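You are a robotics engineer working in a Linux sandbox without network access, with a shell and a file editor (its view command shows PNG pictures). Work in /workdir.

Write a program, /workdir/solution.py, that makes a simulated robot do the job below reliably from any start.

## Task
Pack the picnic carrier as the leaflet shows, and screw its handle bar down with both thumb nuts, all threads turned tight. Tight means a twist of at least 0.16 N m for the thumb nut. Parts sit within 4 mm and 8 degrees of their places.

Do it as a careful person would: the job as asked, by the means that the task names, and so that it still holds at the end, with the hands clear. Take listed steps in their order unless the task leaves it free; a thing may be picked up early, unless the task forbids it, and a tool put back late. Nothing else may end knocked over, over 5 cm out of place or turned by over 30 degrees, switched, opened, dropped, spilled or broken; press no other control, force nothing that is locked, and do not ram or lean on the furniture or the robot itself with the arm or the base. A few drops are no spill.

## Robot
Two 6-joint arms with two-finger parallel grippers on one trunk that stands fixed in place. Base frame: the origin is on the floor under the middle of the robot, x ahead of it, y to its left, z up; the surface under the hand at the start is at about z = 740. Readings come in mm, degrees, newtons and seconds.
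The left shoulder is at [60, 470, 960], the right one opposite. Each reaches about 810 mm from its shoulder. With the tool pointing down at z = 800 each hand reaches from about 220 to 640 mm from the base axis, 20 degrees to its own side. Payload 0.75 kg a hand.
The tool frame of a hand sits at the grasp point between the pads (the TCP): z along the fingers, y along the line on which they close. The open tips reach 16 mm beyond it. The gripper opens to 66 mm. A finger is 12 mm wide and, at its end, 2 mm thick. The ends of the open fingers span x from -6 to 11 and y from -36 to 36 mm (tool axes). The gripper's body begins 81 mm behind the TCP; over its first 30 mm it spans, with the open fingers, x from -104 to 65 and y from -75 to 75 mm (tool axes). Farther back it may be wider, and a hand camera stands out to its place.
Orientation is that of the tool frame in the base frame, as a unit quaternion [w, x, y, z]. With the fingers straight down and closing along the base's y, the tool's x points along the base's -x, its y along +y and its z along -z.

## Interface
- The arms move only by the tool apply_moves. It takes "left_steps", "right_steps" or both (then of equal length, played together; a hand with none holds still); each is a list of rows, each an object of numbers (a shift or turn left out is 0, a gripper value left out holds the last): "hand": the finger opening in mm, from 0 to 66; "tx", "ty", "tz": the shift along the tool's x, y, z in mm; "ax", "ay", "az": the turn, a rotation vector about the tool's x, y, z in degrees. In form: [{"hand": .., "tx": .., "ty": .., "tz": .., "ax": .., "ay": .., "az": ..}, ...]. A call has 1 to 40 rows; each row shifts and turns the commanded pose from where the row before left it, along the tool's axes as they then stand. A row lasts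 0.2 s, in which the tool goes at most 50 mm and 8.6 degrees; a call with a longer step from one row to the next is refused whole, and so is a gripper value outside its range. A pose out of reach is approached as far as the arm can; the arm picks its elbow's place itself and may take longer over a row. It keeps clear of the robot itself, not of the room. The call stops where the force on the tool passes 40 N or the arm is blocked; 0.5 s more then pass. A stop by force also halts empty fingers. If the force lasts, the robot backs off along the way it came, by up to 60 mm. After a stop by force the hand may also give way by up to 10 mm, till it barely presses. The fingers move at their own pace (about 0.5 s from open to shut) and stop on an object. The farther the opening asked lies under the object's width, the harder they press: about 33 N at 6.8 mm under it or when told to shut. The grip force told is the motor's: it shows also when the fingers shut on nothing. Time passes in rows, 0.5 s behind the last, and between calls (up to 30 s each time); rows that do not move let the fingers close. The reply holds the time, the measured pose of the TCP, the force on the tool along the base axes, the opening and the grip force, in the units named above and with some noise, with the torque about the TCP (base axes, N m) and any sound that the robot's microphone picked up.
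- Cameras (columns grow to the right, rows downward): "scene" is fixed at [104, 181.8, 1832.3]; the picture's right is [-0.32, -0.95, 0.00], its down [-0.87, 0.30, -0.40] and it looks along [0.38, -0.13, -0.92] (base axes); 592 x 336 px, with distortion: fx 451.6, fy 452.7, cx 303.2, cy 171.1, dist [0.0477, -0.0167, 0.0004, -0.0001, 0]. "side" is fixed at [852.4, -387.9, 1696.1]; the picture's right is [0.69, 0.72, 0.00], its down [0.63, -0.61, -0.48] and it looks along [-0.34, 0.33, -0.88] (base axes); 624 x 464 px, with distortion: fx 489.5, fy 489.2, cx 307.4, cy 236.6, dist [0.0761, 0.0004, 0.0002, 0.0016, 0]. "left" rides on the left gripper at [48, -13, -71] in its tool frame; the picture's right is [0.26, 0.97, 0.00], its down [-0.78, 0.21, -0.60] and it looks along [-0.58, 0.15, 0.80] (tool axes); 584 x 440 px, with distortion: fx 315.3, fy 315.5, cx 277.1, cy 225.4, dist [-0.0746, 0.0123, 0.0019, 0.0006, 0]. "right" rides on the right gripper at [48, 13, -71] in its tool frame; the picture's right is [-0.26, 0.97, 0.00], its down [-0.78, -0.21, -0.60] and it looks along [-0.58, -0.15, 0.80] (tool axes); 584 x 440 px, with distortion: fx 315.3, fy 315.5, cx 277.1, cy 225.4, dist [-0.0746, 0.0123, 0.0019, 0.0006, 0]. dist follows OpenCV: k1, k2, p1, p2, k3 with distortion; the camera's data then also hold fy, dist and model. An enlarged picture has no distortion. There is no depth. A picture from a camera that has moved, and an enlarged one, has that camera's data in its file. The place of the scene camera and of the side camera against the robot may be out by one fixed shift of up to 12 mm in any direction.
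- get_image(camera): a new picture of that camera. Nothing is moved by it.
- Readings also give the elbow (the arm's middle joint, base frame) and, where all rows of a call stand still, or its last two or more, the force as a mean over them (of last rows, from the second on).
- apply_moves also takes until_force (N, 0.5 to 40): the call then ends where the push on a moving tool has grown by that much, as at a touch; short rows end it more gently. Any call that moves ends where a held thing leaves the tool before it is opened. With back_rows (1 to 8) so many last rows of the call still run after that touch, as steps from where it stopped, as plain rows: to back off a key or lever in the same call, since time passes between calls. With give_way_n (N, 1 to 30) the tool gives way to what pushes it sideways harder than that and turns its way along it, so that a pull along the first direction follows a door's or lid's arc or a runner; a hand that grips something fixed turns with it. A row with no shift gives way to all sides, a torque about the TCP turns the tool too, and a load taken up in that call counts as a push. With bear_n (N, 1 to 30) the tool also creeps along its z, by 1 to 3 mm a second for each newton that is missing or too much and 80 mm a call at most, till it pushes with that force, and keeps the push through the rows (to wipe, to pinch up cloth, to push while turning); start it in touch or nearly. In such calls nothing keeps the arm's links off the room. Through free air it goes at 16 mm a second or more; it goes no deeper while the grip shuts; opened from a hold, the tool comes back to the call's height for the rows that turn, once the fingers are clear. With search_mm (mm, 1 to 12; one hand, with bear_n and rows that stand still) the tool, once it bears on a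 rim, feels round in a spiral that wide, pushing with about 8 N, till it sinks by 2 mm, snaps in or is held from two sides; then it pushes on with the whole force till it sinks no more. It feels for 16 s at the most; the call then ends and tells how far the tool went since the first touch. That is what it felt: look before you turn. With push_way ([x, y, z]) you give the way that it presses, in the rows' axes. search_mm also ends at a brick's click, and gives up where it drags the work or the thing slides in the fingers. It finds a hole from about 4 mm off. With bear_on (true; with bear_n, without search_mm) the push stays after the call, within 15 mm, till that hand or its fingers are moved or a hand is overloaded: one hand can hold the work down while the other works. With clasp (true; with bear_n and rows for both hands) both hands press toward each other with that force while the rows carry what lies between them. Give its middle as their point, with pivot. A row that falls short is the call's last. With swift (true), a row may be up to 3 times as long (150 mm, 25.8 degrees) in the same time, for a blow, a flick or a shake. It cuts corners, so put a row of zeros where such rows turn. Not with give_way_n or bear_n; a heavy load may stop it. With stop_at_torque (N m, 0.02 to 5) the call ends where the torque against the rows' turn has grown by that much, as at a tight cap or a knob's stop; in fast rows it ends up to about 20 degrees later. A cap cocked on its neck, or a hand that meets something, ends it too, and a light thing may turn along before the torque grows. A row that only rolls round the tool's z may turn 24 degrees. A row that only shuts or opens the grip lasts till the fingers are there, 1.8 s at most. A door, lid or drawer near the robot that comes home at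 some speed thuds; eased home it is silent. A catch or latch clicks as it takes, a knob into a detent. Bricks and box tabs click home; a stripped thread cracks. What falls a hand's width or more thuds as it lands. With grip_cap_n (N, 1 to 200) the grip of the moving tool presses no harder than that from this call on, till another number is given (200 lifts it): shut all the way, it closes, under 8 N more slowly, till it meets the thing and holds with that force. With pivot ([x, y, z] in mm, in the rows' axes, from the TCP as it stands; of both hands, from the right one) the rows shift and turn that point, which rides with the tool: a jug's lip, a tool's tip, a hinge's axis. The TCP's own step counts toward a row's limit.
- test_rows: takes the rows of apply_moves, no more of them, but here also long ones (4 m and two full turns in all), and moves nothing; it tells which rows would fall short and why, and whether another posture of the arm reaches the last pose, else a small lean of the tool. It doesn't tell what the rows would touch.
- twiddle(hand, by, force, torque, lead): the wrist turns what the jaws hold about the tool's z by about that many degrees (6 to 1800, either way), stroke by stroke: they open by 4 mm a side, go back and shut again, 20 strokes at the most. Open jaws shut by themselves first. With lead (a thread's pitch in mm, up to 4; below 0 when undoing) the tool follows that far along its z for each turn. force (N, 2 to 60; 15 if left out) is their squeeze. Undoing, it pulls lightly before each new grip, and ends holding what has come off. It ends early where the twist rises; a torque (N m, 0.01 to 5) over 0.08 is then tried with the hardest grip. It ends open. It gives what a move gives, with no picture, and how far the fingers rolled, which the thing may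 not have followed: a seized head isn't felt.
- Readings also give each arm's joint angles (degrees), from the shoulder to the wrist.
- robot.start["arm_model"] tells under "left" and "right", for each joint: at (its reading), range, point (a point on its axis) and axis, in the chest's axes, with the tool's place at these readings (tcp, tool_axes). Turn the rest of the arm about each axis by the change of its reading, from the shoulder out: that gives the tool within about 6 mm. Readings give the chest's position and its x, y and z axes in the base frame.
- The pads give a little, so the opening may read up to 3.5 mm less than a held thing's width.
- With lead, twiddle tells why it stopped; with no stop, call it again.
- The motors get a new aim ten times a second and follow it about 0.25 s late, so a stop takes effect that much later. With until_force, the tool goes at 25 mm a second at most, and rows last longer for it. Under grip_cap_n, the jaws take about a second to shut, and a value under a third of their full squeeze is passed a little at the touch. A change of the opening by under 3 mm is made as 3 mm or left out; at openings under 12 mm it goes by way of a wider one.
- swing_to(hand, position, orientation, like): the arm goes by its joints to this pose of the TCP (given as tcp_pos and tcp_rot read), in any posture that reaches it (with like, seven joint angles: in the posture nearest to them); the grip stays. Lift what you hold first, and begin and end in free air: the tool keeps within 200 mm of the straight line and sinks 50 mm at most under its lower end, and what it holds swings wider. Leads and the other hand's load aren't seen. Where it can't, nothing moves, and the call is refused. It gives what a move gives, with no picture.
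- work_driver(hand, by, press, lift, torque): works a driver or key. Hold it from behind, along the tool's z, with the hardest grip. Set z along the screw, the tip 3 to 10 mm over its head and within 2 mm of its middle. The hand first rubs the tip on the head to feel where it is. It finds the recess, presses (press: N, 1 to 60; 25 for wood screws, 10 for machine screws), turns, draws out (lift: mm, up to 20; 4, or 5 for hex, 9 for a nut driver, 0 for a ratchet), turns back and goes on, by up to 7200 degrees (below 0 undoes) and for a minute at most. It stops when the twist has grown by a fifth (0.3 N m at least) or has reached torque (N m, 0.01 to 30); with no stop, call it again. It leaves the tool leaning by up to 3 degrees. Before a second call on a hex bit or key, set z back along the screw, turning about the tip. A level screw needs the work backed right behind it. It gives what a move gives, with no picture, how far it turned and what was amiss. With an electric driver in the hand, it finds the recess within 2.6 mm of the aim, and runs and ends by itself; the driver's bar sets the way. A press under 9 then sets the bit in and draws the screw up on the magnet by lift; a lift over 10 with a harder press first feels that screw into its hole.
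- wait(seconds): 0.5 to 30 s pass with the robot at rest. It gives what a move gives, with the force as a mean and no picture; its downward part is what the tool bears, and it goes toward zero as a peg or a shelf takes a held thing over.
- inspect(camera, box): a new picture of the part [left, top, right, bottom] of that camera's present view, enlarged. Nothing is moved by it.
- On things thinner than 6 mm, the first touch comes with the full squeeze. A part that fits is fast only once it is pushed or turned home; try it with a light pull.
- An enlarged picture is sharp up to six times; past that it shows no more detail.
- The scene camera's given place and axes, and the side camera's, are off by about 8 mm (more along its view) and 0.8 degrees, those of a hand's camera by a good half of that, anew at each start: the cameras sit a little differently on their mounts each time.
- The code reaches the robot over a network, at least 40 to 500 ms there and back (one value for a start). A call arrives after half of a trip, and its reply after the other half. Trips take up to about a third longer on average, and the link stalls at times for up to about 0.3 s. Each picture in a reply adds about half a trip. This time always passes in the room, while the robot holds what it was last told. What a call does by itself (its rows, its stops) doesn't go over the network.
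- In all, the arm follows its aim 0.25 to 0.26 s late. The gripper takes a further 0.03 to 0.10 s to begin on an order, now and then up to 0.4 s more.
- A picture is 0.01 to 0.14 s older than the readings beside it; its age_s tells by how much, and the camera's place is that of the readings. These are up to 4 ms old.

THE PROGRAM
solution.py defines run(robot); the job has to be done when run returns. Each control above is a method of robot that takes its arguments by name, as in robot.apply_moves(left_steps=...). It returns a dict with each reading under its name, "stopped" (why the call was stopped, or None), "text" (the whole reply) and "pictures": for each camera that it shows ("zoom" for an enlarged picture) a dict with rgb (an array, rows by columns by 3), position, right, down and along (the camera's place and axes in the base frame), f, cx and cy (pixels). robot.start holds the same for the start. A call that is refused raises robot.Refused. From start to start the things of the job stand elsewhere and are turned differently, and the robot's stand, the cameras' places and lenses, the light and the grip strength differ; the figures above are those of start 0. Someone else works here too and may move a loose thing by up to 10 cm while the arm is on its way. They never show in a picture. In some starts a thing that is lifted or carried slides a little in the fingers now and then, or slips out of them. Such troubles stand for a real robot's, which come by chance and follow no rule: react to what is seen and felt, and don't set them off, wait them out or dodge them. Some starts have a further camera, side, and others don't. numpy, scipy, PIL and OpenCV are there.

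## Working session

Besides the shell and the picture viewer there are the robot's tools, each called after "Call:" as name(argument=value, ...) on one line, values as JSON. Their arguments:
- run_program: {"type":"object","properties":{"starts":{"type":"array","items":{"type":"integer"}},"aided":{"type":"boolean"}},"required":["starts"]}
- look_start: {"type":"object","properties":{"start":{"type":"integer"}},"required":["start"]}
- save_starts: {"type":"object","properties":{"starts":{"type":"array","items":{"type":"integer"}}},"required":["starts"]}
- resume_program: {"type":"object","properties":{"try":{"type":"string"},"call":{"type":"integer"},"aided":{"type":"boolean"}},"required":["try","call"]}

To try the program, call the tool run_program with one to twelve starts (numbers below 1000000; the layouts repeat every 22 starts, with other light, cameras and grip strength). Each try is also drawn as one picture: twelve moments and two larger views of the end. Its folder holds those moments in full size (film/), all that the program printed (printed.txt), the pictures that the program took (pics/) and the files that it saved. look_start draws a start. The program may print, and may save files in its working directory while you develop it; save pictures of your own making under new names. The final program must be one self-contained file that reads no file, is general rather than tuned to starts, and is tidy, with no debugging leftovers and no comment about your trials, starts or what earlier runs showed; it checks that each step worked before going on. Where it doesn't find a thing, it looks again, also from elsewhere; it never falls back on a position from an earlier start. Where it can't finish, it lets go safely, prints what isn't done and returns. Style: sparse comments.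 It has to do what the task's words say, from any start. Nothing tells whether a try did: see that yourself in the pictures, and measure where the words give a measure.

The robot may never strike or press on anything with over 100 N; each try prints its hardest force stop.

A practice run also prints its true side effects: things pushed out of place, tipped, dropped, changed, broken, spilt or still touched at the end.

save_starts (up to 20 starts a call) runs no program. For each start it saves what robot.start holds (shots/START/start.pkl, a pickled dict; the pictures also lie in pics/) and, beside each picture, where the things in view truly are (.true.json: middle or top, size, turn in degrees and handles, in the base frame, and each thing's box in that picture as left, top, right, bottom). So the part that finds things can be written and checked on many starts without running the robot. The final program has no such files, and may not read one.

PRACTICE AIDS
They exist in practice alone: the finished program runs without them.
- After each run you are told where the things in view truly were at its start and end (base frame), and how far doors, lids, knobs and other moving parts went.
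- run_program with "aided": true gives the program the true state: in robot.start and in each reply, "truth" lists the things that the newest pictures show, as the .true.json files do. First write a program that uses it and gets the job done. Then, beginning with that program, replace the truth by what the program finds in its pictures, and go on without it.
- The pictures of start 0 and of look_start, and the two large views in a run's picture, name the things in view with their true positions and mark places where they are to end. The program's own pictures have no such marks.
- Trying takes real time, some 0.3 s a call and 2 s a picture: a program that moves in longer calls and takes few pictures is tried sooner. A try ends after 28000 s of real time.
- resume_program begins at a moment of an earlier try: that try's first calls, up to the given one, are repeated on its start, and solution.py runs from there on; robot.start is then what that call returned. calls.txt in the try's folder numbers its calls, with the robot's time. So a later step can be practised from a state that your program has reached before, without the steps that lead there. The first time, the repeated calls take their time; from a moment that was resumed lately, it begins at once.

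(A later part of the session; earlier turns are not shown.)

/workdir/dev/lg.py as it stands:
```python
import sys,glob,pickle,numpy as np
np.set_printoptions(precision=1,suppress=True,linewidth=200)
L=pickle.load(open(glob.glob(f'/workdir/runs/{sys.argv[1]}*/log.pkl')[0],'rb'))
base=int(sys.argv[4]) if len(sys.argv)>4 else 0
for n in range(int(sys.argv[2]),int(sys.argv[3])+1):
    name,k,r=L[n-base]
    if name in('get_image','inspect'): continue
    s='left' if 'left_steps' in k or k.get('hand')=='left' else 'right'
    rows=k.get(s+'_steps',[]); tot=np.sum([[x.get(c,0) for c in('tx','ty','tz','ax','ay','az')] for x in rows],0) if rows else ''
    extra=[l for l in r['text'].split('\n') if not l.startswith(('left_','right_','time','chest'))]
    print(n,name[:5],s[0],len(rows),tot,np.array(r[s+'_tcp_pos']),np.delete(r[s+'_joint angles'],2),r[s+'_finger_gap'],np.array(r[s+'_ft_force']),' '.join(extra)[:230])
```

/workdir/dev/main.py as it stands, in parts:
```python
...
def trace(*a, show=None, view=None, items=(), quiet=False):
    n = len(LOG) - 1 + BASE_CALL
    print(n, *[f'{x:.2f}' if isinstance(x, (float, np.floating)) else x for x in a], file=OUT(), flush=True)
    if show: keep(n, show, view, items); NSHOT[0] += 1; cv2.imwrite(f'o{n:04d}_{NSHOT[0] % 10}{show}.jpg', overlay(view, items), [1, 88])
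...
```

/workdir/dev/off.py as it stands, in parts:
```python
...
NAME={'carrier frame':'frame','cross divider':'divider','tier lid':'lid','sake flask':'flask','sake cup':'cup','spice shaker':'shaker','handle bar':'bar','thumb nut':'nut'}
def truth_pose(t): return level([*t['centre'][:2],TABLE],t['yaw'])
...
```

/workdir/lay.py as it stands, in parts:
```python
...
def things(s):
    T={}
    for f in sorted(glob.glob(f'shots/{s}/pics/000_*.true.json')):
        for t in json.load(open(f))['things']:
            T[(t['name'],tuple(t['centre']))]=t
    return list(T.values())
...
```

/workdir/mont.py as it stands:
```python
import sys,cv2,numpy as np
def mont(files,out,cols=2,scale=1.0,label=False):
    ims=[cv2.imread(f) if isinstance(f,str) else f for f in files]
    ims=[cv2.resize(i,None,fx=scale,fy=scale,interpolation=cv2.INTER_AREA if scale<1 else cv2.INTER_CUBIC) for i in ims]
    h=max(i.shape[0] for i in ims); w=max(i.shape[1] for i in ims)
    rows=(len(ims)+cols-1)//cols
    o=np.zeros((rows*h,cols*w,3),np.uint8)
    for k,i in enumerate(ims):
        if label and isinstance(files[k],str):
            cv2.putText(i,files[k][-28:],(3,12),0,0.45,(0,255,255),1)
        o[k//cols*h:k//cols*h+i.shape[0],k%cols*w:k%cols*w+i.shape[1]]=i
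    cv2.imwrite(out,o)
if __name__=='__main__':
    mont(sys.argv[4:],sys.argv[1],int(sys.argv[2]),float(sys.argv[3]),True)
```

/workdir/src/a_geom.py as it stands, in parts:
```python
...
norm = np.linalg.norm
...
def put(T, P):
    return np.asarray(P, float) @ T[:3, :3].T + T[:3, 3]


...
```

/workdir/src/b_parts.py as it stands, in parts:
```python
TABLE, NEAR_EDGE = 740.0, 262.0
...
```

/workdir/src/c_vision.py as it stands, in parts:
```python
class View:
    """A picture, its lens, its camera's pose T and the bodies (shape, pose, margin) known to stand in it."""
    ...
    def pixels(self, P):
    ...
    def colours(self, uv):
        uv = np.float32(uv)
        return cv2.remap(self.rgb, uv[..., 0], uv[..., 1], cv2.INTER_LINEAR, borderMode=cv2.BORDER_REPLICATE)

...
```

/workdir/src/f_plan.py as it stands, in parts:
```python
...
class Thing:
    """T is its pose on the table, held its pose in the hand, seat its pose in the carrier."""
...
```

```bash
cd /workdir && awk '/===== .* pink/{f=1} f' runs/031_start9/trace.txt | cut -c1-170 | head -50; grep -h -A2 "took lid" runs/03*/trace.txt | grep carrier | cut -c1-100; grep -h station runs/03*/trace.txt
```

```text
===== 223 pink tier real 324
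223 fetch pink tier 0.01 0 [327.32  68.4 ]
225 spot pink tier 0.54 0.69 [-1.24 -0.68 -0.21  0.01  0.05 -0.05]
229 took pink tier left tilt 0.00 gap 4.20 [-0.17  0.46  1.69 -0.02  0.09 -0.  ] q [-13.  56.  65.  -3.  59.  68.]
231   held 0.79 273 [-0.46  0.05  1.73  0.12 -0.43 -0.07] gap 4.20
231   carrier 0.73 160 [0.09 0.12 0.04 0.01 0.01 0.19]
233   held 0.72 273 [-0.47  0.02  1.71  0.21 -0.48 -0.07] gap 4.20
233   carrier 0.71 200 [ 0.14 -0.34  0.04 -0.02  0.01  0.06]
234   aligned [-0.42 -0.32  7.08  0.04  0.25 -0.49]
235   wiggled -1.80 [ 1.14 -0.31 -0.69 -0.23 -0.31  0.25]
237   held 0.80 239 [-0.49 -0.02  1.54 -0.61 -0.62  0.15] gap 4.20
237   carrier 0.59 158 [-0.01  0.44  0.04  0.02  0.03  0.03]
237   bottom [ 0.73  1.22 -0.44  1.1  -0.41  0.02]
241   centred [-0.14  0.51  1.11  0.1  -0.28  0.28]
245   carrier 0.50 538 [-0.05 -0.37 -0.31  0.1   0.09 -0.08]
245 RESULT pink tier 0.53 0.68 [-0.75  0.32 -0.64  1.58 -0.6   0.29]
===== 245 lid real 339
245 fetch lid 0.01 0 [327.37  68.54]
247 spot lid 0.74 0.85 [-0.95  4.34  0.27 -0.01 -0.    0.1 ]
251 took lid left tilt 0.00 gap 21.90 [ 0.14 -0.15 -1.05 -0.09 -0.08 -0.28] q [-20.  40. 100.  -3.  40.  38.]
253   held 0.68 245 [ 0.22 -0.04 -2.05 -0.29 -0.64 -0.34] gap 21.90
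253   carrier 0.54 36 [ 1.45 -5.72  0.33 -0.07 -0.07 -1.9 ]
255   held 0.71 245 [ 0.2  -0.11 -2.19 -0.29 -0.59 -0.44] gap 21.90
255   carrier 0.64 31 [ 4.   -6.64 -0.01  0.   -0.   -2.33]
256   aligned [ 0.27 -0.19  6.7  -0.1  -0.18 -0.21]
257   wiggled -2 [ 0.61 -2.07  4.13 -0.87 -0.46  0.07]
258   held 0.60 242 [ 0.02  0.28 -1.89 -0.48 -0.38 -0.73] gap 21.90
258   carrier 0.25 63 [-0.41  0.54  0.1  -0.01 -0.01  0.15]
258   bottom [ 3.18  1.73  3.48  0.87 -0.86  0.15]
261   held 0.62 244 [ 0.02  0.4  -1.83 -0.49 -0.46 -0.68] gap 21.90
261   carrier 0.46 58 [-0.54 -0.21 -0.08  0.02 -0.01  0.18]
262   aligned [ 0.45 -0.36  6.59 -0.07 -0.1  -0.06]
263   wiggled -2 [ 2.31 -1.43  3.69 -0.56 -0.55  0.12]
264   held 0.64 245 [ 0.04  0.64 -1.81 -0.35 -0.47 -0.55] gap 21.90
264   carrier 0.38 43 [-0.34  0.08 -0.02 -0.    0.01 -0.02]
264   bottom [ 1.38  2.67  4.    0.56 -0.48 -0.04]
267   held 0.64 244 [ 0.1   0.75 -1.79 -0.24 -0.55 -0.51] gap 21.90
267   carrier 0.57 35 [ 3.63 -5.74 -0.01 -0.01  0.01 -2.28]
271   aligned [ 0.23 -1.32  6.07  0.11 -0.13 -0.  ]
272   wiggled -2 [ 1.34 -2.39  3.73 -0.64 -0.51  0.31]
273   held 0.62 244 [ 0.09  0.8  -1.71 -0.19 -0.49 -0.51] gap 21.90
273   carrier 0.31 46 [-0.46  0.42  0.04 -0.01 -0.   -0.12]
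273   bottom [ 2.72  2.02  3.68  0.63 -0.56  0.35]
276   held 0.63 245 [ 0.09  0.83 -1.79 -0.13 -0.6  -0.55] gap 21.90
276   carrier 0.35 52 [-0.36 -0.36 -0.08  0.01 -0.   -0.01]
278   aligned [ 0.56  1.54  6.08 -0.15 -0.09  0.03]
279   wiggled -2 [ 0.53 -0.38  3.9  -0.55 -0.53  0.22]
280   held 0.63 245 [ 0.07  0.84 -1.82 -0.11 -0.63 -0.57] gap 21.90
280   carrier 0.40 46 [-0.27 -0.62  0.01  0.01 -0.    0.11]
280   bottom [-0.38  0.85  3.57  0.56 -0.51  0.07]
223   carrier 0.81 32 [ 1.32  0.03  0.14 -0.11  0.06  0.05]
411   carrier 0.80 31 [-0.88 -0.69 -0.31  0.09  0.03 -0.2 ]
227   carrier 0.71 51 [ 0.13  0.41 -0.12  0.03  0.05 -0.22]
221   carrier 0.73 58 [-0.67 -0.42  0.51  0.01  0.08 -0.26]
254   carrier 0.73 37 [-0.04 -0.19  0.01  0.01  0.15 -0.05]
282   carrier 0.70 110 [ 0.56  0.4  -0.58  0.02  0.    0.06]
358   carrier 0.75 21 [-0.43 -0.48 -0.2   0.04 -0.03  0.07]
232   carrier 0.95 10 [ 4.04  3.01 -0.05  0.05  0.   -2.  ]
335   carrier 0.00 0 [0. 0. 0. 0. 0. 0.]
425   carrier 0.70 97 [ 0.05  1.05 -0.03 -0.02  0.02  0.04]
516   carrier 0.46 42 [ 4.91 -1.1  -0.14  0.01 -0.02 -1.96]
620   carrier 0.74 129 [ 0.74 -1.05  0.08  0.    0.01  0.44]
708   carrier 0.73 40 [ 4.91 -4.45 -0.16  0.01 -0.01 -2.18]
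240   carrier 0.87 15 [ 0.1   0.33 -0.17 -0.    0.03 -0.02]
255   carrier 0.65 69 [-0.11  0.02 -0.06 -0.05  0.02 -0.01]
191   carrier 0.70 191 [-0.13  0.09  0.21 -0.04  0.07 -0.03]
232   carrier 0.84 32 [-0.28  0.56 -0.06 -0.01  0.05 -0.03]
253   carrier 0.54 36 [ 1.45 -5.72  0.33 -0.07 -0.07 -1.9 ]
334   carrier 0.69 23 [-1.7  -3.58  0.01 -0.01 -0.   -1.74]
421   carrier 0.00 0 [0. 0. 0. 0. 0. 0.]
500   carrier 0.51 22 [-0.05  0.01  0.01  0.    0.01 -0.02]
577   carrier 0.47 27 [-2.11  3.21 -0.01 -0.   -0.01  0.01]
646   carrier 0.47 31 [-5.02 -0.44 -0.03  0.   -0.01  0.01]
56 station [432.84 146.43] 65.93 -> [335.   0.] 90.00
46 station [564.64 -40.42] -74.62 -> [355.   0.] -90.00
46 station [390.    -8.57] 178.49 -> [335.   0.] -90.00
46 station [465.62  -0.4 ] 103.87 -> [335.   0.] -90.00
46 station [477.91 117.86] -4.37 -> [335.  40.] -90.00
46 station [515.04   3.68] -24.70 -> [335. -20.] 90.00
46 station [433.14  79.79] 152.00 -> [335. -20.] 90.00
56 station [474.84   9.79] -92.30 -> [335.  20.] -90.00
75 station [423.34 213.92] 2.87 -> [335.  60.] -90.00
    if self.persist(self.work_towards, station):
46 station [424.42   5.44] 175.05 -> [335.  20.] -90.00
56 station [493.77  -9.39] -96.51 -> [395. -40.] -75.00
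46 station [349.35  39.43] -89.61 -> [335.  40.] -90.00
46 station [447.71  41.19] 88.73 -> [335. -20.] -90.00
56 station [467.25 186.24] -178.04 -> [335.  20.] -90.00
```

```bash
cd /workdir && python3 dev/lg.py 031_start15 438 447 | cut -c1-260; sed -n 280,330p runs/031_start15/trace.txt | cut -c1-150; python3 mont.py /tmp/m.png 3 1 runs/031_start15/o0433* runs/031_start15/o0443* runs/031_start14/o0617* runs/031_start14/o0610* runs/031_start14/o0499*held* runs/031_start14/o0670*
```

```text
438 apply r 2 [0. 0. 0. 0. 0. 0.] [333.9 -76.9 942.6] [  54.8   25.8   76.1    0.9   77.7 -145.3] 25.6 [-1.6 -4.1 -0.4] right joints allow a turn about the tool's z of: [320.0, -30.0]
439 apply r 1 [ 0.1  1.1  3.  -0.1 -0.  -0.3] [333.9 -76.9 942.6] [  54.8   25.8   76.1    0.9   77.7 -145.4] 25.6 [1.5 1.  7.3] right joints allow a turn about the tool's z of: [320.0, -30.0]
440 apply r 20 [  0.   0.   0.   0.   0. 290.] [333.9 -77.1 941.7] [ 54.8  25.7  76.5   0.8  77.2 143.6] 25.6 [ 0.1 -1.5  3.9] right joints allow a turn about the tool's z of: [30.0, -320.0]
441 apply r 2 [0. 0. 0. 0. 0. 0.] [334.  -77.  941.7] [ 54.8  25.7  76.5   0.8  77.1 143.8] 37.6 [0.5 0.6 1.1] right joints allow a turn about the tool's z of: [30.0, -310.0]
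442 apply r 13 [   0.    0.    0.    0.    0. -290.] [346.1 -81.  941.8] [  53.7   25.9   76.2    0.    76.5 -145. ] 37.8 [7.1 2.5 6. ] right joints allow a turn about the tool's z of: [320.0, -30.0]
444 apply r 2 [0. 0. 0. 0. 0. 0.] [354.7 -87.  941.9] [  52.5   25.9   76.2   -0.3   76.4 -145.4] 48.1 [0.1 0.4 0. ] right hand out of reach, approached as far as the arm can: row 1 (row 1: the arm can't take that pose from this posture; short by 0.0 mm and 3.
445 apply r 2 [0. 0. 0. 0. 0. 0.] [354.7 -86.9 941.9] [  52.5   25.9   76.1   -0.3   76.4 -145.4] 58.0 [-3.7 -5.1 -1.1] right joints allow a turn about the tool's z of: [320.0, -30.0]
446 apply r 6 [ 20.4  13.7 -76.9   0.8   3.4   1.7] [ 351.   -89.3 1001.8] [  53.3   21.7   71.3   -1.7   83.2 -142.9] 58.0 [ 0.7 -1.9 -6.1] right joints allow a turn about the tool's z of: [310.0, -30.0]
447 apply r 2 [0. 0. 0. 0. 0. 0.] [ 351.2  -89.1 1003.2] [  53.3   21.7   71.    -1.7   83.4 -142.9] 65.9 [ 0.1 -2.6 -5. ] right joints allow a turn about the tool's z of: [310.0, -30.0]
459 search frame 0.25 [334.68  41.09 737.85]
459 searched
469 search frame None None
469 searched
471 search frame None None
471 searched
474 search frame None None
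474 searched
477 search frame None None
477 searched
479 search frame 0.21 [333.82  42.   739.16]
479 searched
482 search frame None None
482 searched
485 search frame None None
485 searched
488 search frame None None
488 searched
490 search frame None None
490 searched
493 search frame None None
493 searched
495 search frame None None
495 searched
498 search frame None None
498 searched
500 search frame None None
500 searched
502   carrier 0.36 596 [-2.12 -0.11 -0.25 -0.06  0.11 -0.06]
506   grip [ 0.82  0.01 -0.72] 25.50 up 2.47
508 STOP right stopped in row 18 (right hand): the torque grew by the amount asked; the commanded pose is now the measured on
508   met -0.24 25.10 242.71
512   carrier 0.54 589 [ 0.67 -0.08  0.09  0.07 -0.13 -0.1 ]
514   grip [-0.3  -0.82  1.17] 25.50 up 1.79
517   twists 0.15 [0.   0.34 0.37] 25.50 25.60
===== 522 nut real 746
522 fetch nut 17.41 2 [517.  60.]
524 spot nut 0.54 0.61 [ 1.76 -2.56  0.01 -0.    0.    0.  ]
529 took nut right tilt 42.00 gap 26.20 [ 0.49 -0.15  0.81  0.08 -0.02 -0.12] q [16. 78. 36. -0. 24.  3.]
531   held 0.55 157 [ 2.25 -0.5  -2.14  0.02  0.63 -0.  ] gap 26.20
533   down [ 1.38  0.84  1.52  0.21 -0.15 -0.03]
538 spot nut 0.28 0.56 [ 1.37  0.95  0.04  0.   -0.   -0.  ]
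538 fetch nut 6.40 1 [607. 360.]
541 spot nut 0.36 0.49 [ -2.69  -0.3   -0.01   0.     0.   -44.99]
546 took nut left tilt 20.00 gap 25.60 [ 0.01  0.48  0.37  0.05 -0.08 -0.18] q [-42.  66.  52.  -1.  41.   0.]
548   held 0.51 128 [-0.31  0.13  0.18  0.04 -0.02 -0.02] gap 25.60
550   down [ 1.77  0.07  0.    0.33 -0.55 -0.  ]
555 spot nut 0.28 0.56 [ 0.18 -0.07 -0.   -0.   -0.   -0.  ]
555 fetch nut 0.40 0 [333.22 160.41]
557 spot nut 0.42 0.59 [-0.79  0.17 -0.    0.    0.    0.  ]
565 took nut left tilt 0.00 gap 26.20 [ 0.15  0.06 -1.44  0.29  0.03  0.14] q [ -11.   68.   45.    0.   66. -106.]
```

View /tmp/m.png

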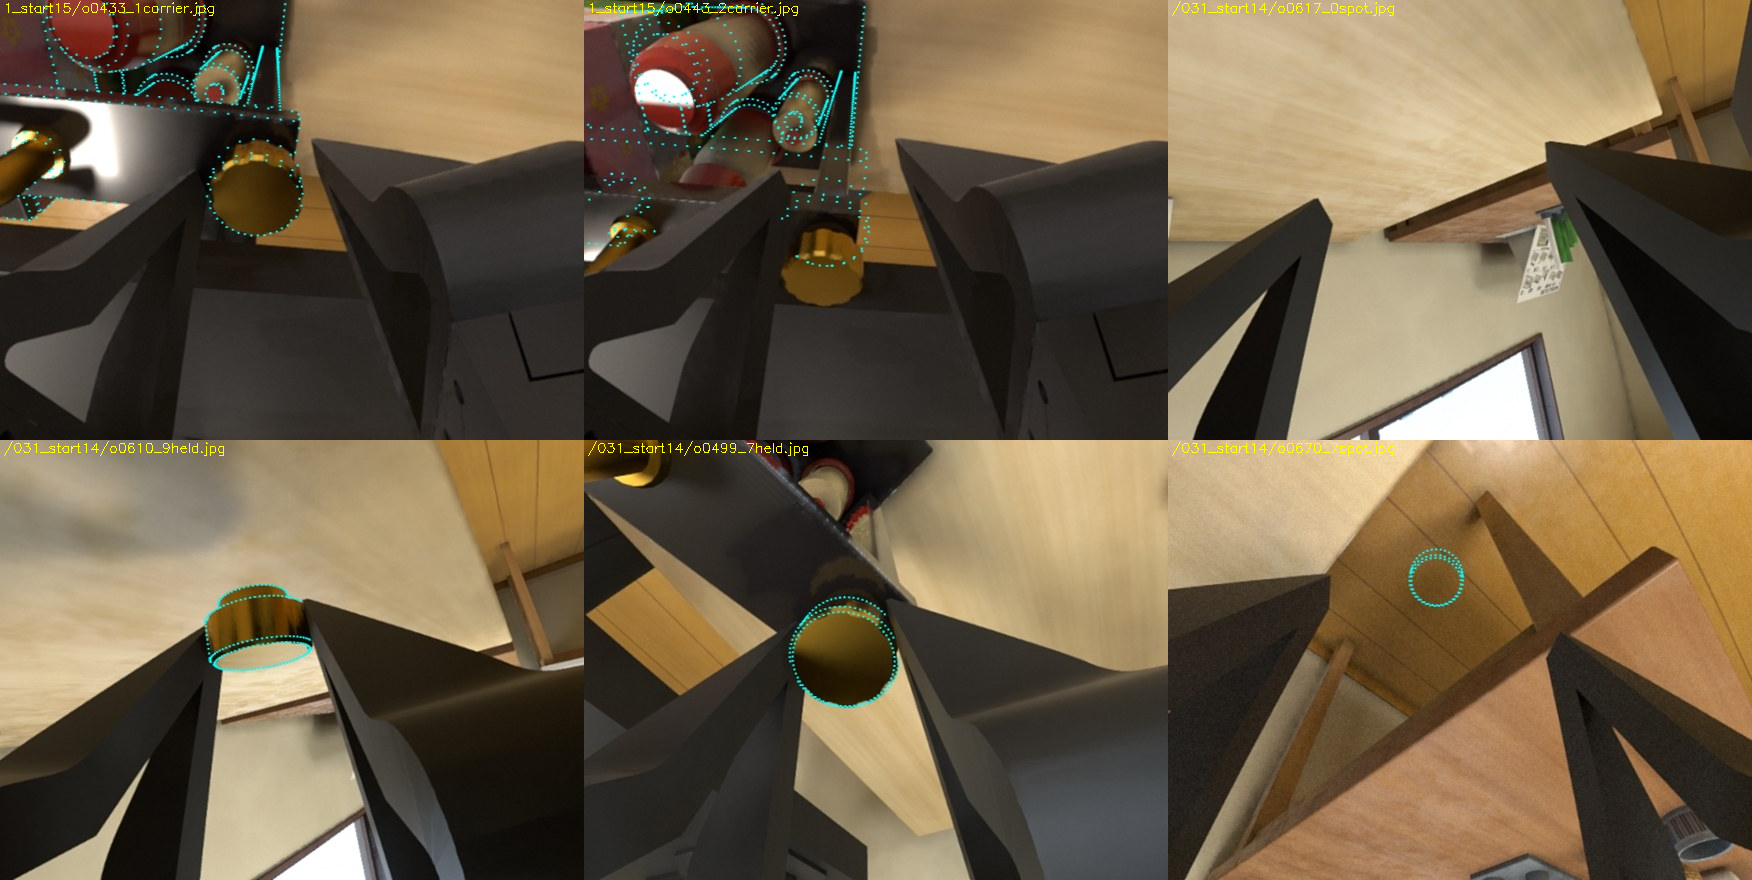

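```bash
cd /workdir && python3 - <<'E'
import pickle
L=pickle.load(open('runs/031_start15/log.pkl','rb'))
for i in (431,432,441,442,443,444,445):
    n,k,r=L[i]
    t=r['text']
    print(i,n,str(k)[:150]); print('   ',t[:1300].replace('\n',' | ') if i in (442,444) else [l for l in t.split('\n') if 'right' in l and ('pos' in l or 'angles' in l) or 'time' in l])
E
```

```text
431 apply_moves {'right_steps': [{'tx': 0.0, 'ty': 0.0, 'tz': 0.0, 'ax': 0.0, 'ay': 0.0, 'az': 0.0, 'hand': 38.0}, {'tx': 0.0, 'ty': 0.0, 'tz': 0.0, 'ax': 0.0, 'ay': 
    ['time: 748.9', 'right_tcp_pos: [333.6, -76.4, 942.9]', 'right_joint angles: [54.7, 25.7, 0.0, 76.2, 1.2, 77.5, 144.3]']
432 apply_moves {'right_steps': [{'az': -22.307692307692307}, {'az': -22.307692307692307}, {'az': -22.307692307692307}, {'az': -22.307692307692307}, {'az': -22.307692
    ['time: 752.2', 'right_tcp_pos: [332.8, -76.9, 941.7]', 'right_joint angles: [54.8, 25.8, 0.0, 76.2, 1.0, 77.7, -144.9]']
441 apply_moves {'right_steps': [{'tx': 0.0, 'ty': 0.0, 'tz': 0.0, 'ax': 0.0, 'ay': 0.0, 'az': 0.0, 'hand': 38.0}, {'tx': 0.0, 'ty': 0.0, 'tz': 0.0, 'ax': 0.0, 'ay': 
    ['time: 766.5', 'right_tcp_pos: [334.0, -77.0, 941.7]', 'right_joint angles: [54.8, 25.7, 0.0, 76.5, 0.8, 77.1, 143.8]']
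442 apply_moves {'right_steps': [{'az': -22.307692307692307}, {'az': -22.307692307692307}, {'az': -22.307692307692307}, {'az': -22.307692307692307}, {'az': -22.307692
    time: 769.9 | left_tcp_pos: [78.9, 220.5, 1129.6] | left_tcp_rot: [0.017, 0.65, 0.76, -0.009] | left_ft_force: [-0.2, 0.7, 0.3] | left_wrist_torque: [0.0, -0.01, -0.01] | left_finger_gap: 65.9 | left_finger_force: 0.1 | left_joint angles: [86.2, -20.6, 0.0, 97.6, -0.7, 100.8, 4.9] | left_elbow: [57.0, 520.0, 1262.0] | right_tcp_pos: [346.1, -81.0, 941.8] | right_tcp_rot: [-0.009, 0.987, 0.162, 0.008] | right_ft_force: [7.1, 2.5, 6.0] | right_wrist_torque: [-0.12, 0.02, -0.28] | right_finger_gap: 37.8 | right_finger_force: 0.1 | right_joint angles: [53.7, 25.9, 0.0, 76.2, 0.0, 76.5, -145.0] | right_elbow: [169.0, -321.1, 1204.1] | right joints allow a turn about the tool's z of: [320.0, -30.0] | chest position: [0.1, -0.0, 960.2] | chest axes: [[1.0, 0.0, -0.0001], [0.0, 1.0, -0.0001], [0.0001, 0.0001, 1.0]]
443 get_image {'camera': 'right'}
    []
444 apply_moves {'right_steps': [{'tx': 0.0, 'ty': 0.0, 'tz': 0.0, 'ax': 0.0, 'ay': 0.0, 'az': 0.0, 'hand': 47.8}, {'tx': 0.0, 'ty': 0.0, 'tz': 0.0, 'ax': 0.0, 'ay': 
    time: 773.1 | left_tcp_pos: [78.9, 220.5, 1129.6] | left_tcp_rot: [0.017, 0.65, 0.76, -0.009] | left_ft_force: [0.3, -0.3, 0.5] | left_mean force: [0.09, -0.23, -0.1] | left_wrist_torque: [0.0, -0.04, 0.01] | left_finger_gap: 65.9 | left_finger_force: 0.0 | left_joint angles: [86.2, -20.6, 0.0, 97.6, -0.7, 100.8, 4.9] | left_elbow: [57.0, 520.0, 1262.0] | right_tcp_pos: [354.7, -87.0, 941.9] | right_tcp_rot: [-0.008, 0.988, 0.156, 0.011] | right_ft_force: [0.1, 0.4, 0.0] | right_mean force: [-0.36, -1.62, -0.73] | right_wrist_torque: [-0.07, 0.14, -0.02] | right_finger_gap: 48.1 | right_finger_force: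 0.1 | right_joint angles: [52.5, 25.9, 0.0, 76.2, -0.3, 76.4, -145.4] | right_elbow: [172.0, -324.0, 1204.1] | right hand out of reach, approached as far as the arm can: row 1 (row 1: the arm can't take that pose from this posture; short by 0.0 mm and 3.0 degrees) | right joints allow a turn about the tool's z of: [320.0, -30.0] | chest position: [0.0, -0.0, 960.2] | chest axes: [[1.0, 0.0, 0.0], [0.0, 1.0, 0.0], [0.0, 0.0, 1.0]]
445 apply_moves {'right_steps': [{'tx': 0.0, 'ty': 0.0, 'tz': 0.0, 'ax': 0.0, 'ay': 0.0, 'az': 0.0, 'hand': 58.1}, {'tx': 0.0, 'ty': 0.0, 'tz': 0.0, 'ax': 0.0, 'ay': 
    ['time: 774.3', 'right_tcp_pos: [354.7, -86.9, 941.9]', 'right_joint angles: [52.5, 25.9, 0.0, 76.1, -0.3, 76.4, -145.4]']
```

```bash
cd /workdir && grep -H -A1 "REACH" runs/0[23]*/trace.txt | cut -c1-230 | head -20; python3 - <<'E'
import pickle,glob,numpy as np
# all roll-only calls: TCP displacement
for run in sorted(glob.glob('runs/03*')):
    L=pickle.load(open(run+'/log.pkl','rb')); last={}
    out=[]
    for i,(n,k,r) in enumerate(L):
        for s in ('left','right'):
            if s+'_tcp_pos' in r:
                p=np.array(r[s+'_tcp_pos'])
                rows=k.get(s+'_steps')
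                if rows and set(rows[0])=={'az'} and s in last:
                    d=np.linalg.norm(p-last[s])
                    if d>3: out.append((i,s,round(d,1),p.round().tolist(),round(r[s+'_joint angles'][6])))
                last[s]=p
    print(run,out)
E
```

```text
runs/031_start15/trace.txt:444 REACH out of reach, approached as far as the arm can: row 1 (row 1: the arm can't take that pose from this posture; short by 0.0 mm and 3.0 degrees)
runs/031_start15/trace.txt-right j [  52.51   37.09   64.93   -0.21   76.44 -145.39]
runs/030_start1 [(689, 'left', np.float64(4.8), [326.0, 139.0, 945.0], -144), (695, 'left', np.float64(4.1), [322.0, 141.0, 943.0], -145), (710, 'left', np.float64(4.0), [319.0, 141.0, 942.0], -76)]
runs/030_start2 [(733, 'left', np.float64(4.2), [344.0, 117.0, 948.0], -144), (863, 'right', np.float64(3.2), [359.0, -126.0, 945.0], 145)]
runs/030_start4 [(549, 'right', np.float64(3.1), [333.0, -121.0, 944.0], 145)]
runs/030_start5 [(597, 'left', np.float64(3.3), [332.0, 115.0, 949.0], 144)]
runs/030_start6 [(656, 'left', np.float64(4.1), [337.0, 153.0, 944.0], -144), (672, 'left', np.float64(3.9), [335.0, 156.0, 944.0], -70)]
runs/030_start7 [(550, 'right', np.float64(3.1), [336.0, -133.0, 952.0], -144), (558, 'right', np.float64(3.6), [335.0, -134.0, 949.0], -145)]
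runs/031_start10 [(636, 'right', np.float64(3.8), [330.0, -147.0, 945.0], -144), (644, 'right', np.float64(3.3), [333.0, -148.0, 945.0], -145), (654, 'right', np.float64(3.7), [331.0, -146.0, 942.0], -144), (835, 'left', np.float64(3.7), [330.0, 96.0, 940.0], 144)]
runs/031_start11 []
runs/031_start12 []
runs/031_start13 []
runs/031_start14 [(539, 'right', np.float64(3.5), [421.0, -156.0, 943.0], -145), (547, 'right', np.float64(3.5), [422.0, -157.0, 942.0], -144), (555, 'right', np.float64(3.3), [420.0, -155.0, 944.0], -145), (572, 'right', np.float64(3.8), [420.0, -155.0, 939.0], -144), (856, 'left', np.float64(3.0), [362.0, 82.0, 941.0], 145)]
runs/031_start15 [(442, 'right', np.float64(12.7), [346.0, -81.0, 942.0], -145), (508, 'right', np.float64(4.7), [330.0, -74.0, 942.0], 98)]
runs/031_start8 [(504, 'right', np.float64(3.7), [332.0, -139.0, 944.0], 24), (641, 'left', np.float64(3.6), [344.0, 98.0, 942.0], 144), (687, 'left', np.float64(4.2), [347.0, 100.0, 941.0], -80)]
runs/031_start9 []
```

```bash
cd /workdir && grep -H "AGAIN" runs/0[23]*/trace.txt | sed 's/runs\///; s/\/trace.txt//' | awk '{k=$1; sub(/:.*/,"",k); $1=""; $2=""; c[k" "$0]++} END{for(x in c) print x, c[x]}' | sort; cat runs/031_start14/printed.txt | head; ls runs/031_start14 | grep -v "^o0\|^cp"
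```

```text
030_start1   the nut has slid too far in the fingers 1
030_start1   the shaker has slid too far in the fingers 2
030_start2   the bar stands elsewhere 2
030_start2   the divider has slid too far in the fingers 1
030_start2   the frame slipped from the hand 1
030_start2   the nut has slid too far in the fingers 1
030_start2   the pink tier slipped from the hand 1
030_start2   the shaker has slid too far in the fingers 1
030_start4   the nut has slid too far in the fingers 3
030_start4   the shaker has slid too far in the fingers 2
030_start6   the fingers met something at the flask 1
030_start6   the nut has slid too far in the fingers 1
030_start6   the nut is not in the fingers 1
030_start6   the nut is not where it was 1
030_start6   the shaker has slid too far in the fingers 1
030_start7   the nut has slid too far in the fingers 1
030_start7   the right arm did not get where it was sent 1
030_start7   the shaker has slid too far in the fingers 1
031_start10   the fingers met something at the nut 1
031_start10   the pink tier does not go in 1
031_start11   the lid does not go in 6
031_start11   the lid slipped from the hand 1
031_start11   the lid stands elsewhere 1
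031_start12   the divider is not where it was 1
031_start12   the divider is nowhere to be seen 1
031_start13   the bar stands elsewhere 8
031_start13   the lid is not in the fingers 1
031_start13   the lid stands elsewhere 1
031_start14   the cup slipped from the hand 1
031_start14   the flask slipped from the hand 1
031_start14   the nut has slid too far in the fingers 1
031_start14   the nut is not where it was 3
031_start14   the nut is nowhere to be seen 1
031_start15   the carrier is not where it was 1
031_start15   the right arm did not get where it was sent 1
031_start8   the fingers met something at the green tier 1
031_start9   the carrier is not where it was 1
031_start9   the divider is not in the fingers 1
031_start9   the divider stands elsewhere 1
031_start9   the left arm did not get where it was sent 1
031_start9   the lid does not go in 4
031_start9   the shaker has slid too far in the fingers 1
031_start9   the shaker is not where it was 1
031_start9   the shaker is nowhere to be seen 1
FINISHED real 895
END []
calls.txt
film
film.png
log.pkl
pics
printed.txt
shots.pkl
solution.py
trace.txt
```

```bash
cd /workdir && cat > dev/mv.py <<'E'
exec(open('/workdir/dev/off.py').read())
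for run in sorted(sum([glob.glob(f'/workdir/runs/{a}*') for a in sys.argv[1:]],[])):
    L=pickle.load(open(run+'/log.pkl','rb')); last={}
    took=[(int(l.split()[0]),l.split(' took ')[1].split(' left')[0].split(' right')[0]) for l in open(run+'/trace.txt') if ' took ' in l]
    out=[]
    for i,(n,k,r) in enumerate(L):
        t=r.get('truth') or []
        names=[NAME.get(x['name'],x['name']) for x in t]
        for x,name in zip(t,names):
            p=np.array(x['centre'],float)
            known=last.setdefault(name,[])
            cnt=2 if name in('flask','cup','nut') else 1
            if len(known)<cnt and all(norm(p-q)>10 for q,_ in known): known.append((p,i)); continue
            j=int(np.argmin([norm(p-q) for q,_ in known])); q,i0=known[j]
            if norm(p-q)>6 and not any(nm==name and c<=i for c,nm in took) and p[2]<800+40*(name=='frame'): out.append((name,i0,i,(p-q).round().tolist()))
            known[j]=(p,i)
    print(os.path.basename(run),out)
E
python3 dev/mv.py 027 029 030 031
```

```text
Traceback (most recent call last):
  File "/workdir/dev/mv.py", line 4, in <module>
    took=[(int(l.split()[0]),l.split(' took ')[1].split(' left')[0].split(' right')[0]) for l in open(run+'/trace.txt') if ' took ' in l]
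                                                                                                 ~~~~^^^^^^^^^^^^^^^^^^
FileNotFoundError: [Errno 2] No such file or directory: '/workdir/runs/027_start0/trace.txt'
```

```bash
cd /workdir && python3 dev/mv.py 029 030 031; grep -B8 -A6 "AGAIN the lid is not in" runs/031_start13/trace.txt | cut -c1-150;  grep -B6 -A6 "AGAIN the divider is not in" runs/031_start9/trace.txt | cut -c1-150; grep -B5 -A5 "fingers met" runs/031_start8/trace.txt runs/031_start10/trace.txt -h | cut -c1-150
```

```text
46 search nut 0.43 [ 395.4  -288.8   740.18]
46 search shaker 0.49 [ 348.52 -358.65  739.95]
46 searched
===== 46 surveyed real 113
46 station [424.42   5.44] 175.05 -> [335.  20.] -90.00
46 clear lid 5.03 [368.31 201.12] -> [607. 510.]
48 spot lid 0.57 0.75 [-4.59  3.05  0.29 -0.01 -0.    0.14]
53 took lid left tilt 0.00 gap 0.00 [ 0.52 -0.36  0.86 -0.21  0.12  0.35] q [-42.  42.  95.   4.  44.  -4.]
53 AGAIN the lid is not in the fingers
54 clear lid 5.03 [363.72 204.17] -> [607. 510.]
56 spot lid 0.27 0.60 [ 62.72 -17.23   0.14  -0.01  -0.01  -6.84]
56 AGAIN the lid stands elsewhere
57 clear lid 5.03 [426.44 186.94] -> [607. 510.]
59 spot lid 0.55 0.75 [-0.29  0.26  0.41 -0.   -0.   -0.18]
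65 took lid left tilt 0.00 gap 21.90 [-0.24  1.   -0.29  0.15 -0.15 -0.21] q [-39.  50.  79.   4.  52.   7.]
167   carrier 0.54 442 [ 0.62  0.13 -0.01 -0.04 -0.1  -0.42]
167 RESULT green tier 0.38 0.67 [ 0.3   0.    0.06  1.78 -0.07  0.49]
===== 167 divider real 286
167 fetch divider 2.32 0 [327.87  68.43]
170 spot divider 0.56 0.70 [-2.65  0.65 -0.05 -0.    0.    0.37]
175 took divider right tilt 0.00 gap 0.00 [ 0.17 -0.76  0.32  0.03 -0.03 -0.23] q [-4. 46. 85.  4. 48. 27.]
175 AGAIN the divider is not in the fingers
176 fetch divider 2.32 0 [327.87  68.43]
178 spot divider 0.47 0.68 [ -69.6    51.24   -0.07   -0.01    0.01 -157.93]
178 AGAIN the divider stands elsewhere
179 fetch divider 2.32 0 [327.87  68.43]
181 spot divider 0.56 0.66 [ 0.51  0.61 -0.08  0.   -0.   -0.13]
187 took divider right tilt 0.00 gap 2.70 [-0.46  0.84  0.65 -0.21  0.03 -0.25] q [  9.  35. 106.   4.  38. -71.]
116 calib right 0.70 [-0.09  0.35 -0.57  0.4  -0.19 -0.08]
116 calibrated right 3 [-1.11 -0.21  0.41  2.97 -0.38  2.07] [ 6.88  4.56 -7.96] res [0.25 0.76 0.77 0.12 0.12 0.05]
===== 116 green tier real 252
116 fetch green tier 0.24 0 [338.45  29.03]
119 spot green tier 0.36 0.49 [0.17 3.87 0.15 0.   0.03 0.09]
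123 AGAIN the fingers met something at the green tier
124 fetch green tier 0.24 0 [338.45  29.03]
126 spot green tier 0.39 0.53 [ 0.25 -0.14  0.26 -0.    0.03 -0.22]
131 took green tier left tilt 0.00 gap 4.30 [-0.43  0.93 -0.18 -0.19 -0.15 -0.33] q [  7.  66.  44.   2.  70. 116.]
133   held 0.65 190 [-0.06  0.71 -0.7  -0.22 -0.2   0.09] gap 4.30
133   carrier 0.62 369 [ 0.01  0.38  0.42 -0.09 -0.    0.13]
--
726   held 0.55 140 [ 0.71 -0.12  0.4   0.02 -0.2  -0.  ] gap 26.10
728   down [ 1.84  1.02  0.13  0.3  -0.14  0.16]
733 spot nut 0.29 0.59 [-1.24 -1.25 -0.02 -0.    0.    0.  ]
733 fetch nut 7.32 1 [517. 150.]
736 spot nut 0.58 0.59 [-0.08  0.12 -0.02  0.    0.    0.  ]
740 AGAIN the fingers met something at the nut
741 fetch nut 7.31 1 [517. 150.]
743 spot nut 0.57 0.58 [-0.1  -0.05 -0.02  0.    0.    0.  ]
749 took nut left tilt 20.00 gap 26.10 [-0.21 -0.17  0.29  0.03 -0.18 -0.34] q [-44.  73.  38. -15.  52.  36.]
751   held 0.46 131 [-0.83  0.15  0.02  0.08 -0.07 -0.03] gap 26.10
753   down [ 0.33 -1.61 -0.43 -0.15 -0.3   0.28]Traceback (most recent call last):
  File "/workdir/dev/mv.py", line 3, in <module>
    L=pickle.load(open(run+'/log.pkl','rb')); last={}
                  ~~~~^^^^^^^^^^^^^^^^^^^^^
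FileNotFoundError: [Errno 2] No such file or directory: '/workdir/runs/029_start4/log.pkl'
```

```bash
cd /workdir && python3 dev/lg.py 031_start8 118 131 | cut -c1-170; python3 dev/lg.py 031_start10 735 749 | cut -c1-170;  python3 dev/mv.py 030_start[1-7] 031
```

```text
118 apply l 23 [364.8 436.8 296.6   2.    3.   23.7] [621.5 549.3 863.1] [  -7.3   51.1   46.5   -2.3   82.7 -116. ] 65.9 [-17.9  -3.   -0.6] left joints allow a turn abo
120 apply l 5 [-18.8  -0.7  63.1   0.3  -0.4   0.3] [617.4 538.4 801.8] [  -6.2   53.5   53.9   -2.3   73.  -115.1] 24.5 [4.4 0.2 1.2] left joints allow a turn about the 
121 apply l 1 [  8.7   0.7 -15.   -1.5   0.7   0.1] [616.7 539.2 800.6] [  -6.3   53.5   54.1   -2.2   72.9 -115.8] 24.5 [ 7.1  0.8 -4.1] left joints allow a turn about t
122 apply l 1 [ 1.7  0.2 -2.5 -0.2  0.3 -0.8] [618.4 541.2 804.4] [  -6.5   53.    54.3   -2.2   72.4 -115.3] 24.5 [17.5  2.3 -4.7] left joints allow a turn about the too
123 apply l 7 [-3.5 -3.2 37.9  1.2 -0.7  1. ] [619.  541.6 783.3] [  -6.6   54.5   55.5   -2.2   69.1 -115.7] 24.5 [1.7 0.4 2.3] left joints allow a turn about the tool's
124 swing l 0  [620.3 541.3 782.1] [  -6.6   54.5   55.8   -2.1   68.4 -115.7] 24.5 [13.   0.7 -3. ] 
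125 apply l 5 [ 22.2   0.1 -87.6  -0.    0.1  -0.4] [620.5 556.3 862.3] [  -8.    50.3   48.2   -2.    81.2 -117.1] 65.9 [ 0.4 -0.1 -5.3] left joints allow a turn about t
127 apply l 5 [-25.8  -1.4  77.6   2.   -1.    0.5] [617.8 540.9 804.1] [  -6.6   52.7   55.    -2.1   71.9 -115.8] 25.2 [1.3 1.7 3.2] left joints allow a turn about the 
128 apply l 7 [-1.1 -0.3 25.4  0.3 -0.   0.2] [615.6 541.  777.6] [  -6.6   55.    55.6   -2.2   69.5 -115.7] 25.2 [-6.9 -0.7  3.4] left joints allow a turn about the too
129 apply l 1 [ 1.6  2.9 -3.4 -0.5  0.3  0.7] [616.1 541.8 778.1] [  -6.5   55.2   55.2   -2.4   69.8 -116.1] 25.2 [-15.5  -2.4   2.9] left joints allow a turn about the 
130 apply l 2 [0. 0. 0. 0. 0. 0.] [616.5 541.7 778.3] [  -6.5   55.2   55.2   -2.4   69.8 -116.2] 4.3 [-10.2  -0.6   2.5] left joints allow a turn about the tool's z of: 
131 apply l 2 [0. 0. 0. 0. 0. 0.] [616.6 541.6 778.2] [  -6.5   55.2   55.1   -2.4   69.8 -116.2] 4.3 [-11.3  -1.    2.4] left joints allow a turn about the tool's z of: 
735 apply l 19 [-174.9  404.4  284.2   -5.   -21.   -10.6] [477.8  36.8 841.1] [ 42.1  45.6  63.9  14.8  53.1 -38.7] 66.1 [ 1.5 -3.   3.2] left joints allow a turn about 
737 apply l 6 [-28.9  -3.7  58.9   0.   -1.    0. ] [486.9  -4.7 790.5] [ 44.4  58.6  48.9  14.4  54.3 -35.8] 47.0 [-13.8  13.3   2.2] left joints allow a turn about the 
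738 apply l 1 [ 3.7  6.2 -0.2 -0.2  0.3 -0.6] [486.9  -4.9 788.6] [ 44.4  59.2  47.9  14.2  55.2 -35.4] 47.0 [-13.6  13.5   2.6] left joints allow a turn about the tool's
739 apply l 1 [ -4.6   1.  -10.2  -0.5  -0.7   0.9] [488.5  -4.3 787.9] [ 44.4  59.4  47.6  13.9  55.1 -35.6] 47.0 [ 13.1 -14.3  -3.6] left joints allow a turn about the 
740 apply l 7 [17.2 -1.  33.8  0.5  0.9 -0.6] [491.1  -4.  768.8] [ 44.3  61.2  47.9  14.   52.5 -36.1] 47.0 [ 1.3 -1.2  2.4] left joints allow a turn about the tool's z 
741 swing l 0  [491.5  -4.4 768.7] [ 44.3  61.2  48.   14.1  52.3 -36.1] 47.0 [ 8.3 -7.1 -3. ] 
742 apply l 7 [ 14.3   0.3 -85.1   0.2   0.2  -0.2] [476.6  40.  837.8] [ 41.9  45.1  65.8  15.6  51.5 -39.2] 66.1 [ 13.2 -12.3  -3.8] left joints allow a turn about the 
744 apply l 7 [-19.9  -6.4  72.9   0.8   0.8  -0.1] [487.9  -2.2 789. ] [ 44.3  58.7  48.8  14.1  54.7 -35.2] 47.0 [-12.2  13.1   1.5] left joints allow a turn about the 
745 apply l 7 [ 9.1  0.4 23.8 -0.1 -0.1  0.8] [488.9  -3.3 764.8] [ 44.3  61.2  48.7  14.3  51.8 -36. ] 47.0 [-8.9  9.2  2.4] left joints allow a turn about the tool's z 
746 apply l 1 [ 0.3 -0.2 -0.   0.1  0.1  0. ] [489.1  -3.6 764.9] [ 44.3  61.2  48.7  14.3  51.8 -36. ] 47.0 [-5.5  6.3  2.9] left joints allow a turn about the tool's z 
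747 apply l 1 [ 0.9 -0.6  0.8  0.2  0.1  0. ] [487.6  -2.6 762.9] [ 44.3  61.3  48.7  14.4  52.3 -36.4] 47.0 [-13.   13.    3.1] left joints allow a turn about the tool's
748 apply l 2 [0. 0. 0. 0. 0. 0.] [487.2  -3.8 762.2] [ 44.4  61.5  48.7  14.8  51.9 -36.7] 26.1 [-8.5  7.9  2. ] left joints allow a turn about the tool's z of: [130.0, 
749 apply l 2 [0. 0. 0. 0. 0. 0.] [487.   -3.7 762.2] [ 44.4  61.5  48.7  14.8  52.  -36.7] 26.1 [-6.3  6.9  2.4] left joints allow a turn about the tool's z of: [130.0, 
030_start1 []
030_start2 []
030_start4 []
030_start5 []
030_start6 [('nut', 65, 66, [55.0, 17.0, 0.0])]
030_start7 []
031_start10 []
031_start11 []
031_start12 []
031_start13 [('lid', 48, 49, [62.0, -17.0, 0.0])]
031_start14 []
031_start15 []
031_start8 []
031_start9 []
```

```bash
cd /workdir && cat dev/dry.py; cat dev/rect.py | head -30; python3 - <<'E'
import json,glob
for s in range(20):
    f=sorted(glob.glob(f'/workdir/shots/{s}/pics/*scene*.true.json'))[0]
    t=json.load(open(f))
    t=t if isinstance(t,list) else t.get('things',t)
    if s==0: print(t[0], [x['name'] for x in t])
    print(s,[(x['centre'],x.get('yaw')) for x in t if 'leaf' in x['name']])
E
```

```text
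exec(open('/workdir/dev/off.py').read())
import lay
checkpoint=lambda *a:None
class Dry(Job):
    def take(s,arm,t,g): arm.load=t; t.grip=g; t.held=inv(g.G); s.out.append(f'{t.name[:5]}:{arm.side[0]}{g.tilt}({strain(arm,t.T@g.G):.0f}+{tightness(t.T@g.G,g.opening,s.points(t)):.0f})')
    def put_down(s,arm,T,g): arm.load.T=T; arm.load=None; s.out[-1]+='v'
    def calibrate(s,n): pass
    def carry_frame(s,path): s.frame.T=path[-1]; s.out.append('FRAME')
    def pack(s,name,seats):
        arm,seat,g=s.fetch(name,seats); t=arm.load; T=s.frame.T@pose(seat); T2=shifted(T,FITS[t.kind].early*Z)@g.G
        s.out[-1]+=f'>({strain(arm,T2):.0f}+{tightness(T2,g.width+RELEASE,s.points(t)):.0f})'; t.seat=pose(seat); t.T=T; arm.load=None; return seat
    def tighten(s,n): pass
    def park_both(s): pass
    def recover(s): pass
trace=lambda *a,**k:None
for n in map(int,sys.argv[1:]):
    st=pickle.load(open(f'/workdir/shots/{n}/start.pkl','rb')); j=Dry(type('R',(),{'start':st})); j.out=[]; t0=time.time()
    for t in lay.things(n):
        if t['name']=='leaflet': continue
        x=next(x for x in [j.frame]+j.parts if x.name==NAME.get(t['name'],t['name']) and x.lost); x.T=truth_pose(t); x.lost=False
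    try: j.run()
    except Trouble as e: j.out.append('TROUBLE '+str(e))
    print(n,f'{time.time()-t0:.0f}s',len(j.out),*j.out,flush=True)
import sys,pickle,numpy as np,cv2
sys.path[:0]=['/workdir','/workdir/dev']
from xlib import *
from mont import mont
def pics(run):
    out=[]
    for n,k,r in pickle.load(open(f'/workdir/runs/{run}/log.pkl','rb')):
        for c,p in r.get('pictures',{}).items(): out.append((k.get('camera',c),c,p,r))
    return out
def proj(p,P):
    d=P-p['position']; z=d@p['along']; x=d@p['right']/z; y=d@p['down']/z
    if 'dist' in p:
        k1,k2,p1,p2,_=p['dist']; r=x*x+y*y; s=1+k1*r+k2*r*r
        x,y=x*s+2*p1*x*y+p2*(r+2*x*x),y*s+p1*(r+2*y*y)+2*p2*x*y
    return np.stack([p['cx']+p['f']*x,p['cy']+p.get('fy',p['f'])*y],-1)
def rect(p,c,yaw,z,hx,hy,k):
    X,Y=np.meshgrid(np.arange(-hx,hx,1/k),-np.arange(-hy,hy,1/k))
    P=np.stack([X,Y,0*X],-1)@rv([0,0,yaw]).T+[c[0],c[1],z]
    uv=proj(p,P).astype(np.float32)
    im=cv2.remap(p['rgb'][...,::-1].copy(),uv[...,0],uv[...,1],cv2.INTER_CUBIC)
    for x in range(-hx//10*10,hx,10): cv2.line(im,(int((x+hx)*k),0),(int((x+hx)*k),14 if x%50==0 else 6),(255,255,0))
    for y in range(-hy//10*10,hy,10): cv2.line(im,(0,int((hy-y)*k)),(14 if y%50==0 else 6,int((hy-y)*k)),(255,255,0))
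    return im
if __name__=='__main__':
    P=pics('005_start8'); T=P[0][3]['truth'][0]
    Z=[p for p in P if p[1]=='zoom']
    mont([rect(Z[0][2],T['centre'],T['yaw'],750,160,100,3),rect(Z[14][2],T['centre'],T['yaw'],750,160,100,3)]+[p[2]['rgb'][...,::-1] for p in P if p[1]=='left'][1:3],'/tmp/m.png',2)
{'name': 'carrier frame', 'centre': [502.0, 53.0, 836.0], 'size': [254.0, 136.0, 192.0], 'yaw': -94.0, 'tilt': 0, 'foot_top_z': [740.0, 932.0], 'box': [241, 144, 353, 212]} ['carrier frame', 'green tier', 'white tier', 'pink tier', 'cross divider', 'tier lid', 'sake flask', 'sake cup', 'sake flask', 'sake cup', 'spice shaker', 'handle bar', 'thumb nut', 'thumb nut']
0 []
1 []
2 []
3 []
4 [([745.0, -60.0, 873.0], -92.0)]
5 []
6 []
7 []
8 []
9 [([817.0, 164.0, 873.0], -91.0)]
10 []
11 []
12 []
13 []
14 []
15 []
16 []
17 []
18 []
19 []
```

```bash
cd /workdir && cat lay.py; python3 - <<'E'
exec(open('/workdir/dev/off.py').read())
import lay
ims=[]
for n in range(20):
    st=pickle.load(open(f'/workdir/shots/{n}/start.pkl','rb')); v=View(st['pictures']['scene'])
    P=np.mgrid[950:100:-3,800:-800:-3,TABLE:TABLE+1].reshape(3,284,534).transpose(1,2,0).astype(float)
    im=np.ascontiguousarray(v.colours(v.pixels(P))[...,::-1].astype(np.uint8))
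    pts=[]
    for t in lay.things(n):
        if t['name']=='leaflet': continue
        x=Thing(NAME.get(t['name'],t['name']),truth_pose(t)); pts.append(put(x.T,x.footprint))
    pts=np.vstack(pts)[:,:2]; h=pts[ConvexHull(pts).vertices]
    cv2.polylines(im,[np.c_[(800-h[:,1])/3,(950-h[:,0])/3].astype(np.int32)],True,(255,0,0),1)
    cv2.putText(im,str(n),(3,15),0,.6,(0,255,255))
    ims.append(im)
cv2.imwrite('/tmp/m.png',np.vstack([np.hstack(ims[i:i+4]) for i in range(0,20,4)]))
E
```

```text
import json,pickle,glob,numpy as np,cv2
def things(s):
    T={}
    for f in sorted(glob.glob(f'shots/{s}/pics/000_*.true.json')):
        for t in json.load(open(f))['things']:
            T[(t['name'],tuple(t['centre']))]=t
    return list(T.values())
if __name__=='__main__':
    for s in (0,22,1,23):
        print(s,[(t['name'][:7],t['centre'][:2],t['yaw']) for t in things(s)][:4])
    print([ (s,list(pickle.load(open(f'shots/{s}/start.pkl','rb'))['pictures'])) for s in list(range(20))+list(range(22,42)) if len(pickle.load(open(f'shots/{s}/start.pkl','rb'))['pictures'])!=4])
    for s in list(range(20))+list(range(22,42)):
        for t in things(s):
            if t['name']=='leaflet': print(s,t)
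    ims=[]
    k=0.3
    for s in range(20):
        im=np.full((int(750*k),int(1400*k),3),255,np.uint8)
        P=lambda x,y:(int((700-y)*k),int((900-x)*k))
        for sy in (470,-470):
            cv2.circle(im,P(60,sy),int(590*k),(200,200,0),1); cv2.circle(im,P(60,sy),int(690*k),(220,220,220),1)
        for t in things(s):
            c=np.array(t['centre'][:2]);a=np.radians(t['yaw']);R=np.array([[np.cos(a),-np.sin(a)],[np.sin(a),np.cos(a)]])
            w,h=t['size'][0]/2,t['size'][1]/2
            col={'sake cup':(0,0,255),'thumb nut':(0,180,220),'sake flask':(120,120,120),'spice shaker':(0,120,120),'cross divider':(0,0,160),'green tier':(0,160,0),'pink tier':(200,100,255)}.get(t['name'],(0,0,0))
            if w<25: cv2.circle(im,P(*c),int(w*k),col,-1)
            else: cv2.polylines(im,[np.array([P(*(c+R@[i*w,j*h])) for i,j in((1,1),(1,-1),(-1,-1),(-1,1))])],True,col,1)
            if t['name']=='carrier frame': cv2.circle(im,P(*(c+R@[50,0])),6,(0,0,255),1)
        cv2.putText(im,str(s),(5,20),0,0.6,(0,0,0),1);cv2.rectangle(im,(0,0),im.shape[1::-1],(0,0,0),1)
        ims.append(im)
    from mont import mont
    mont(ims,'/tmp/m.png',4)
```

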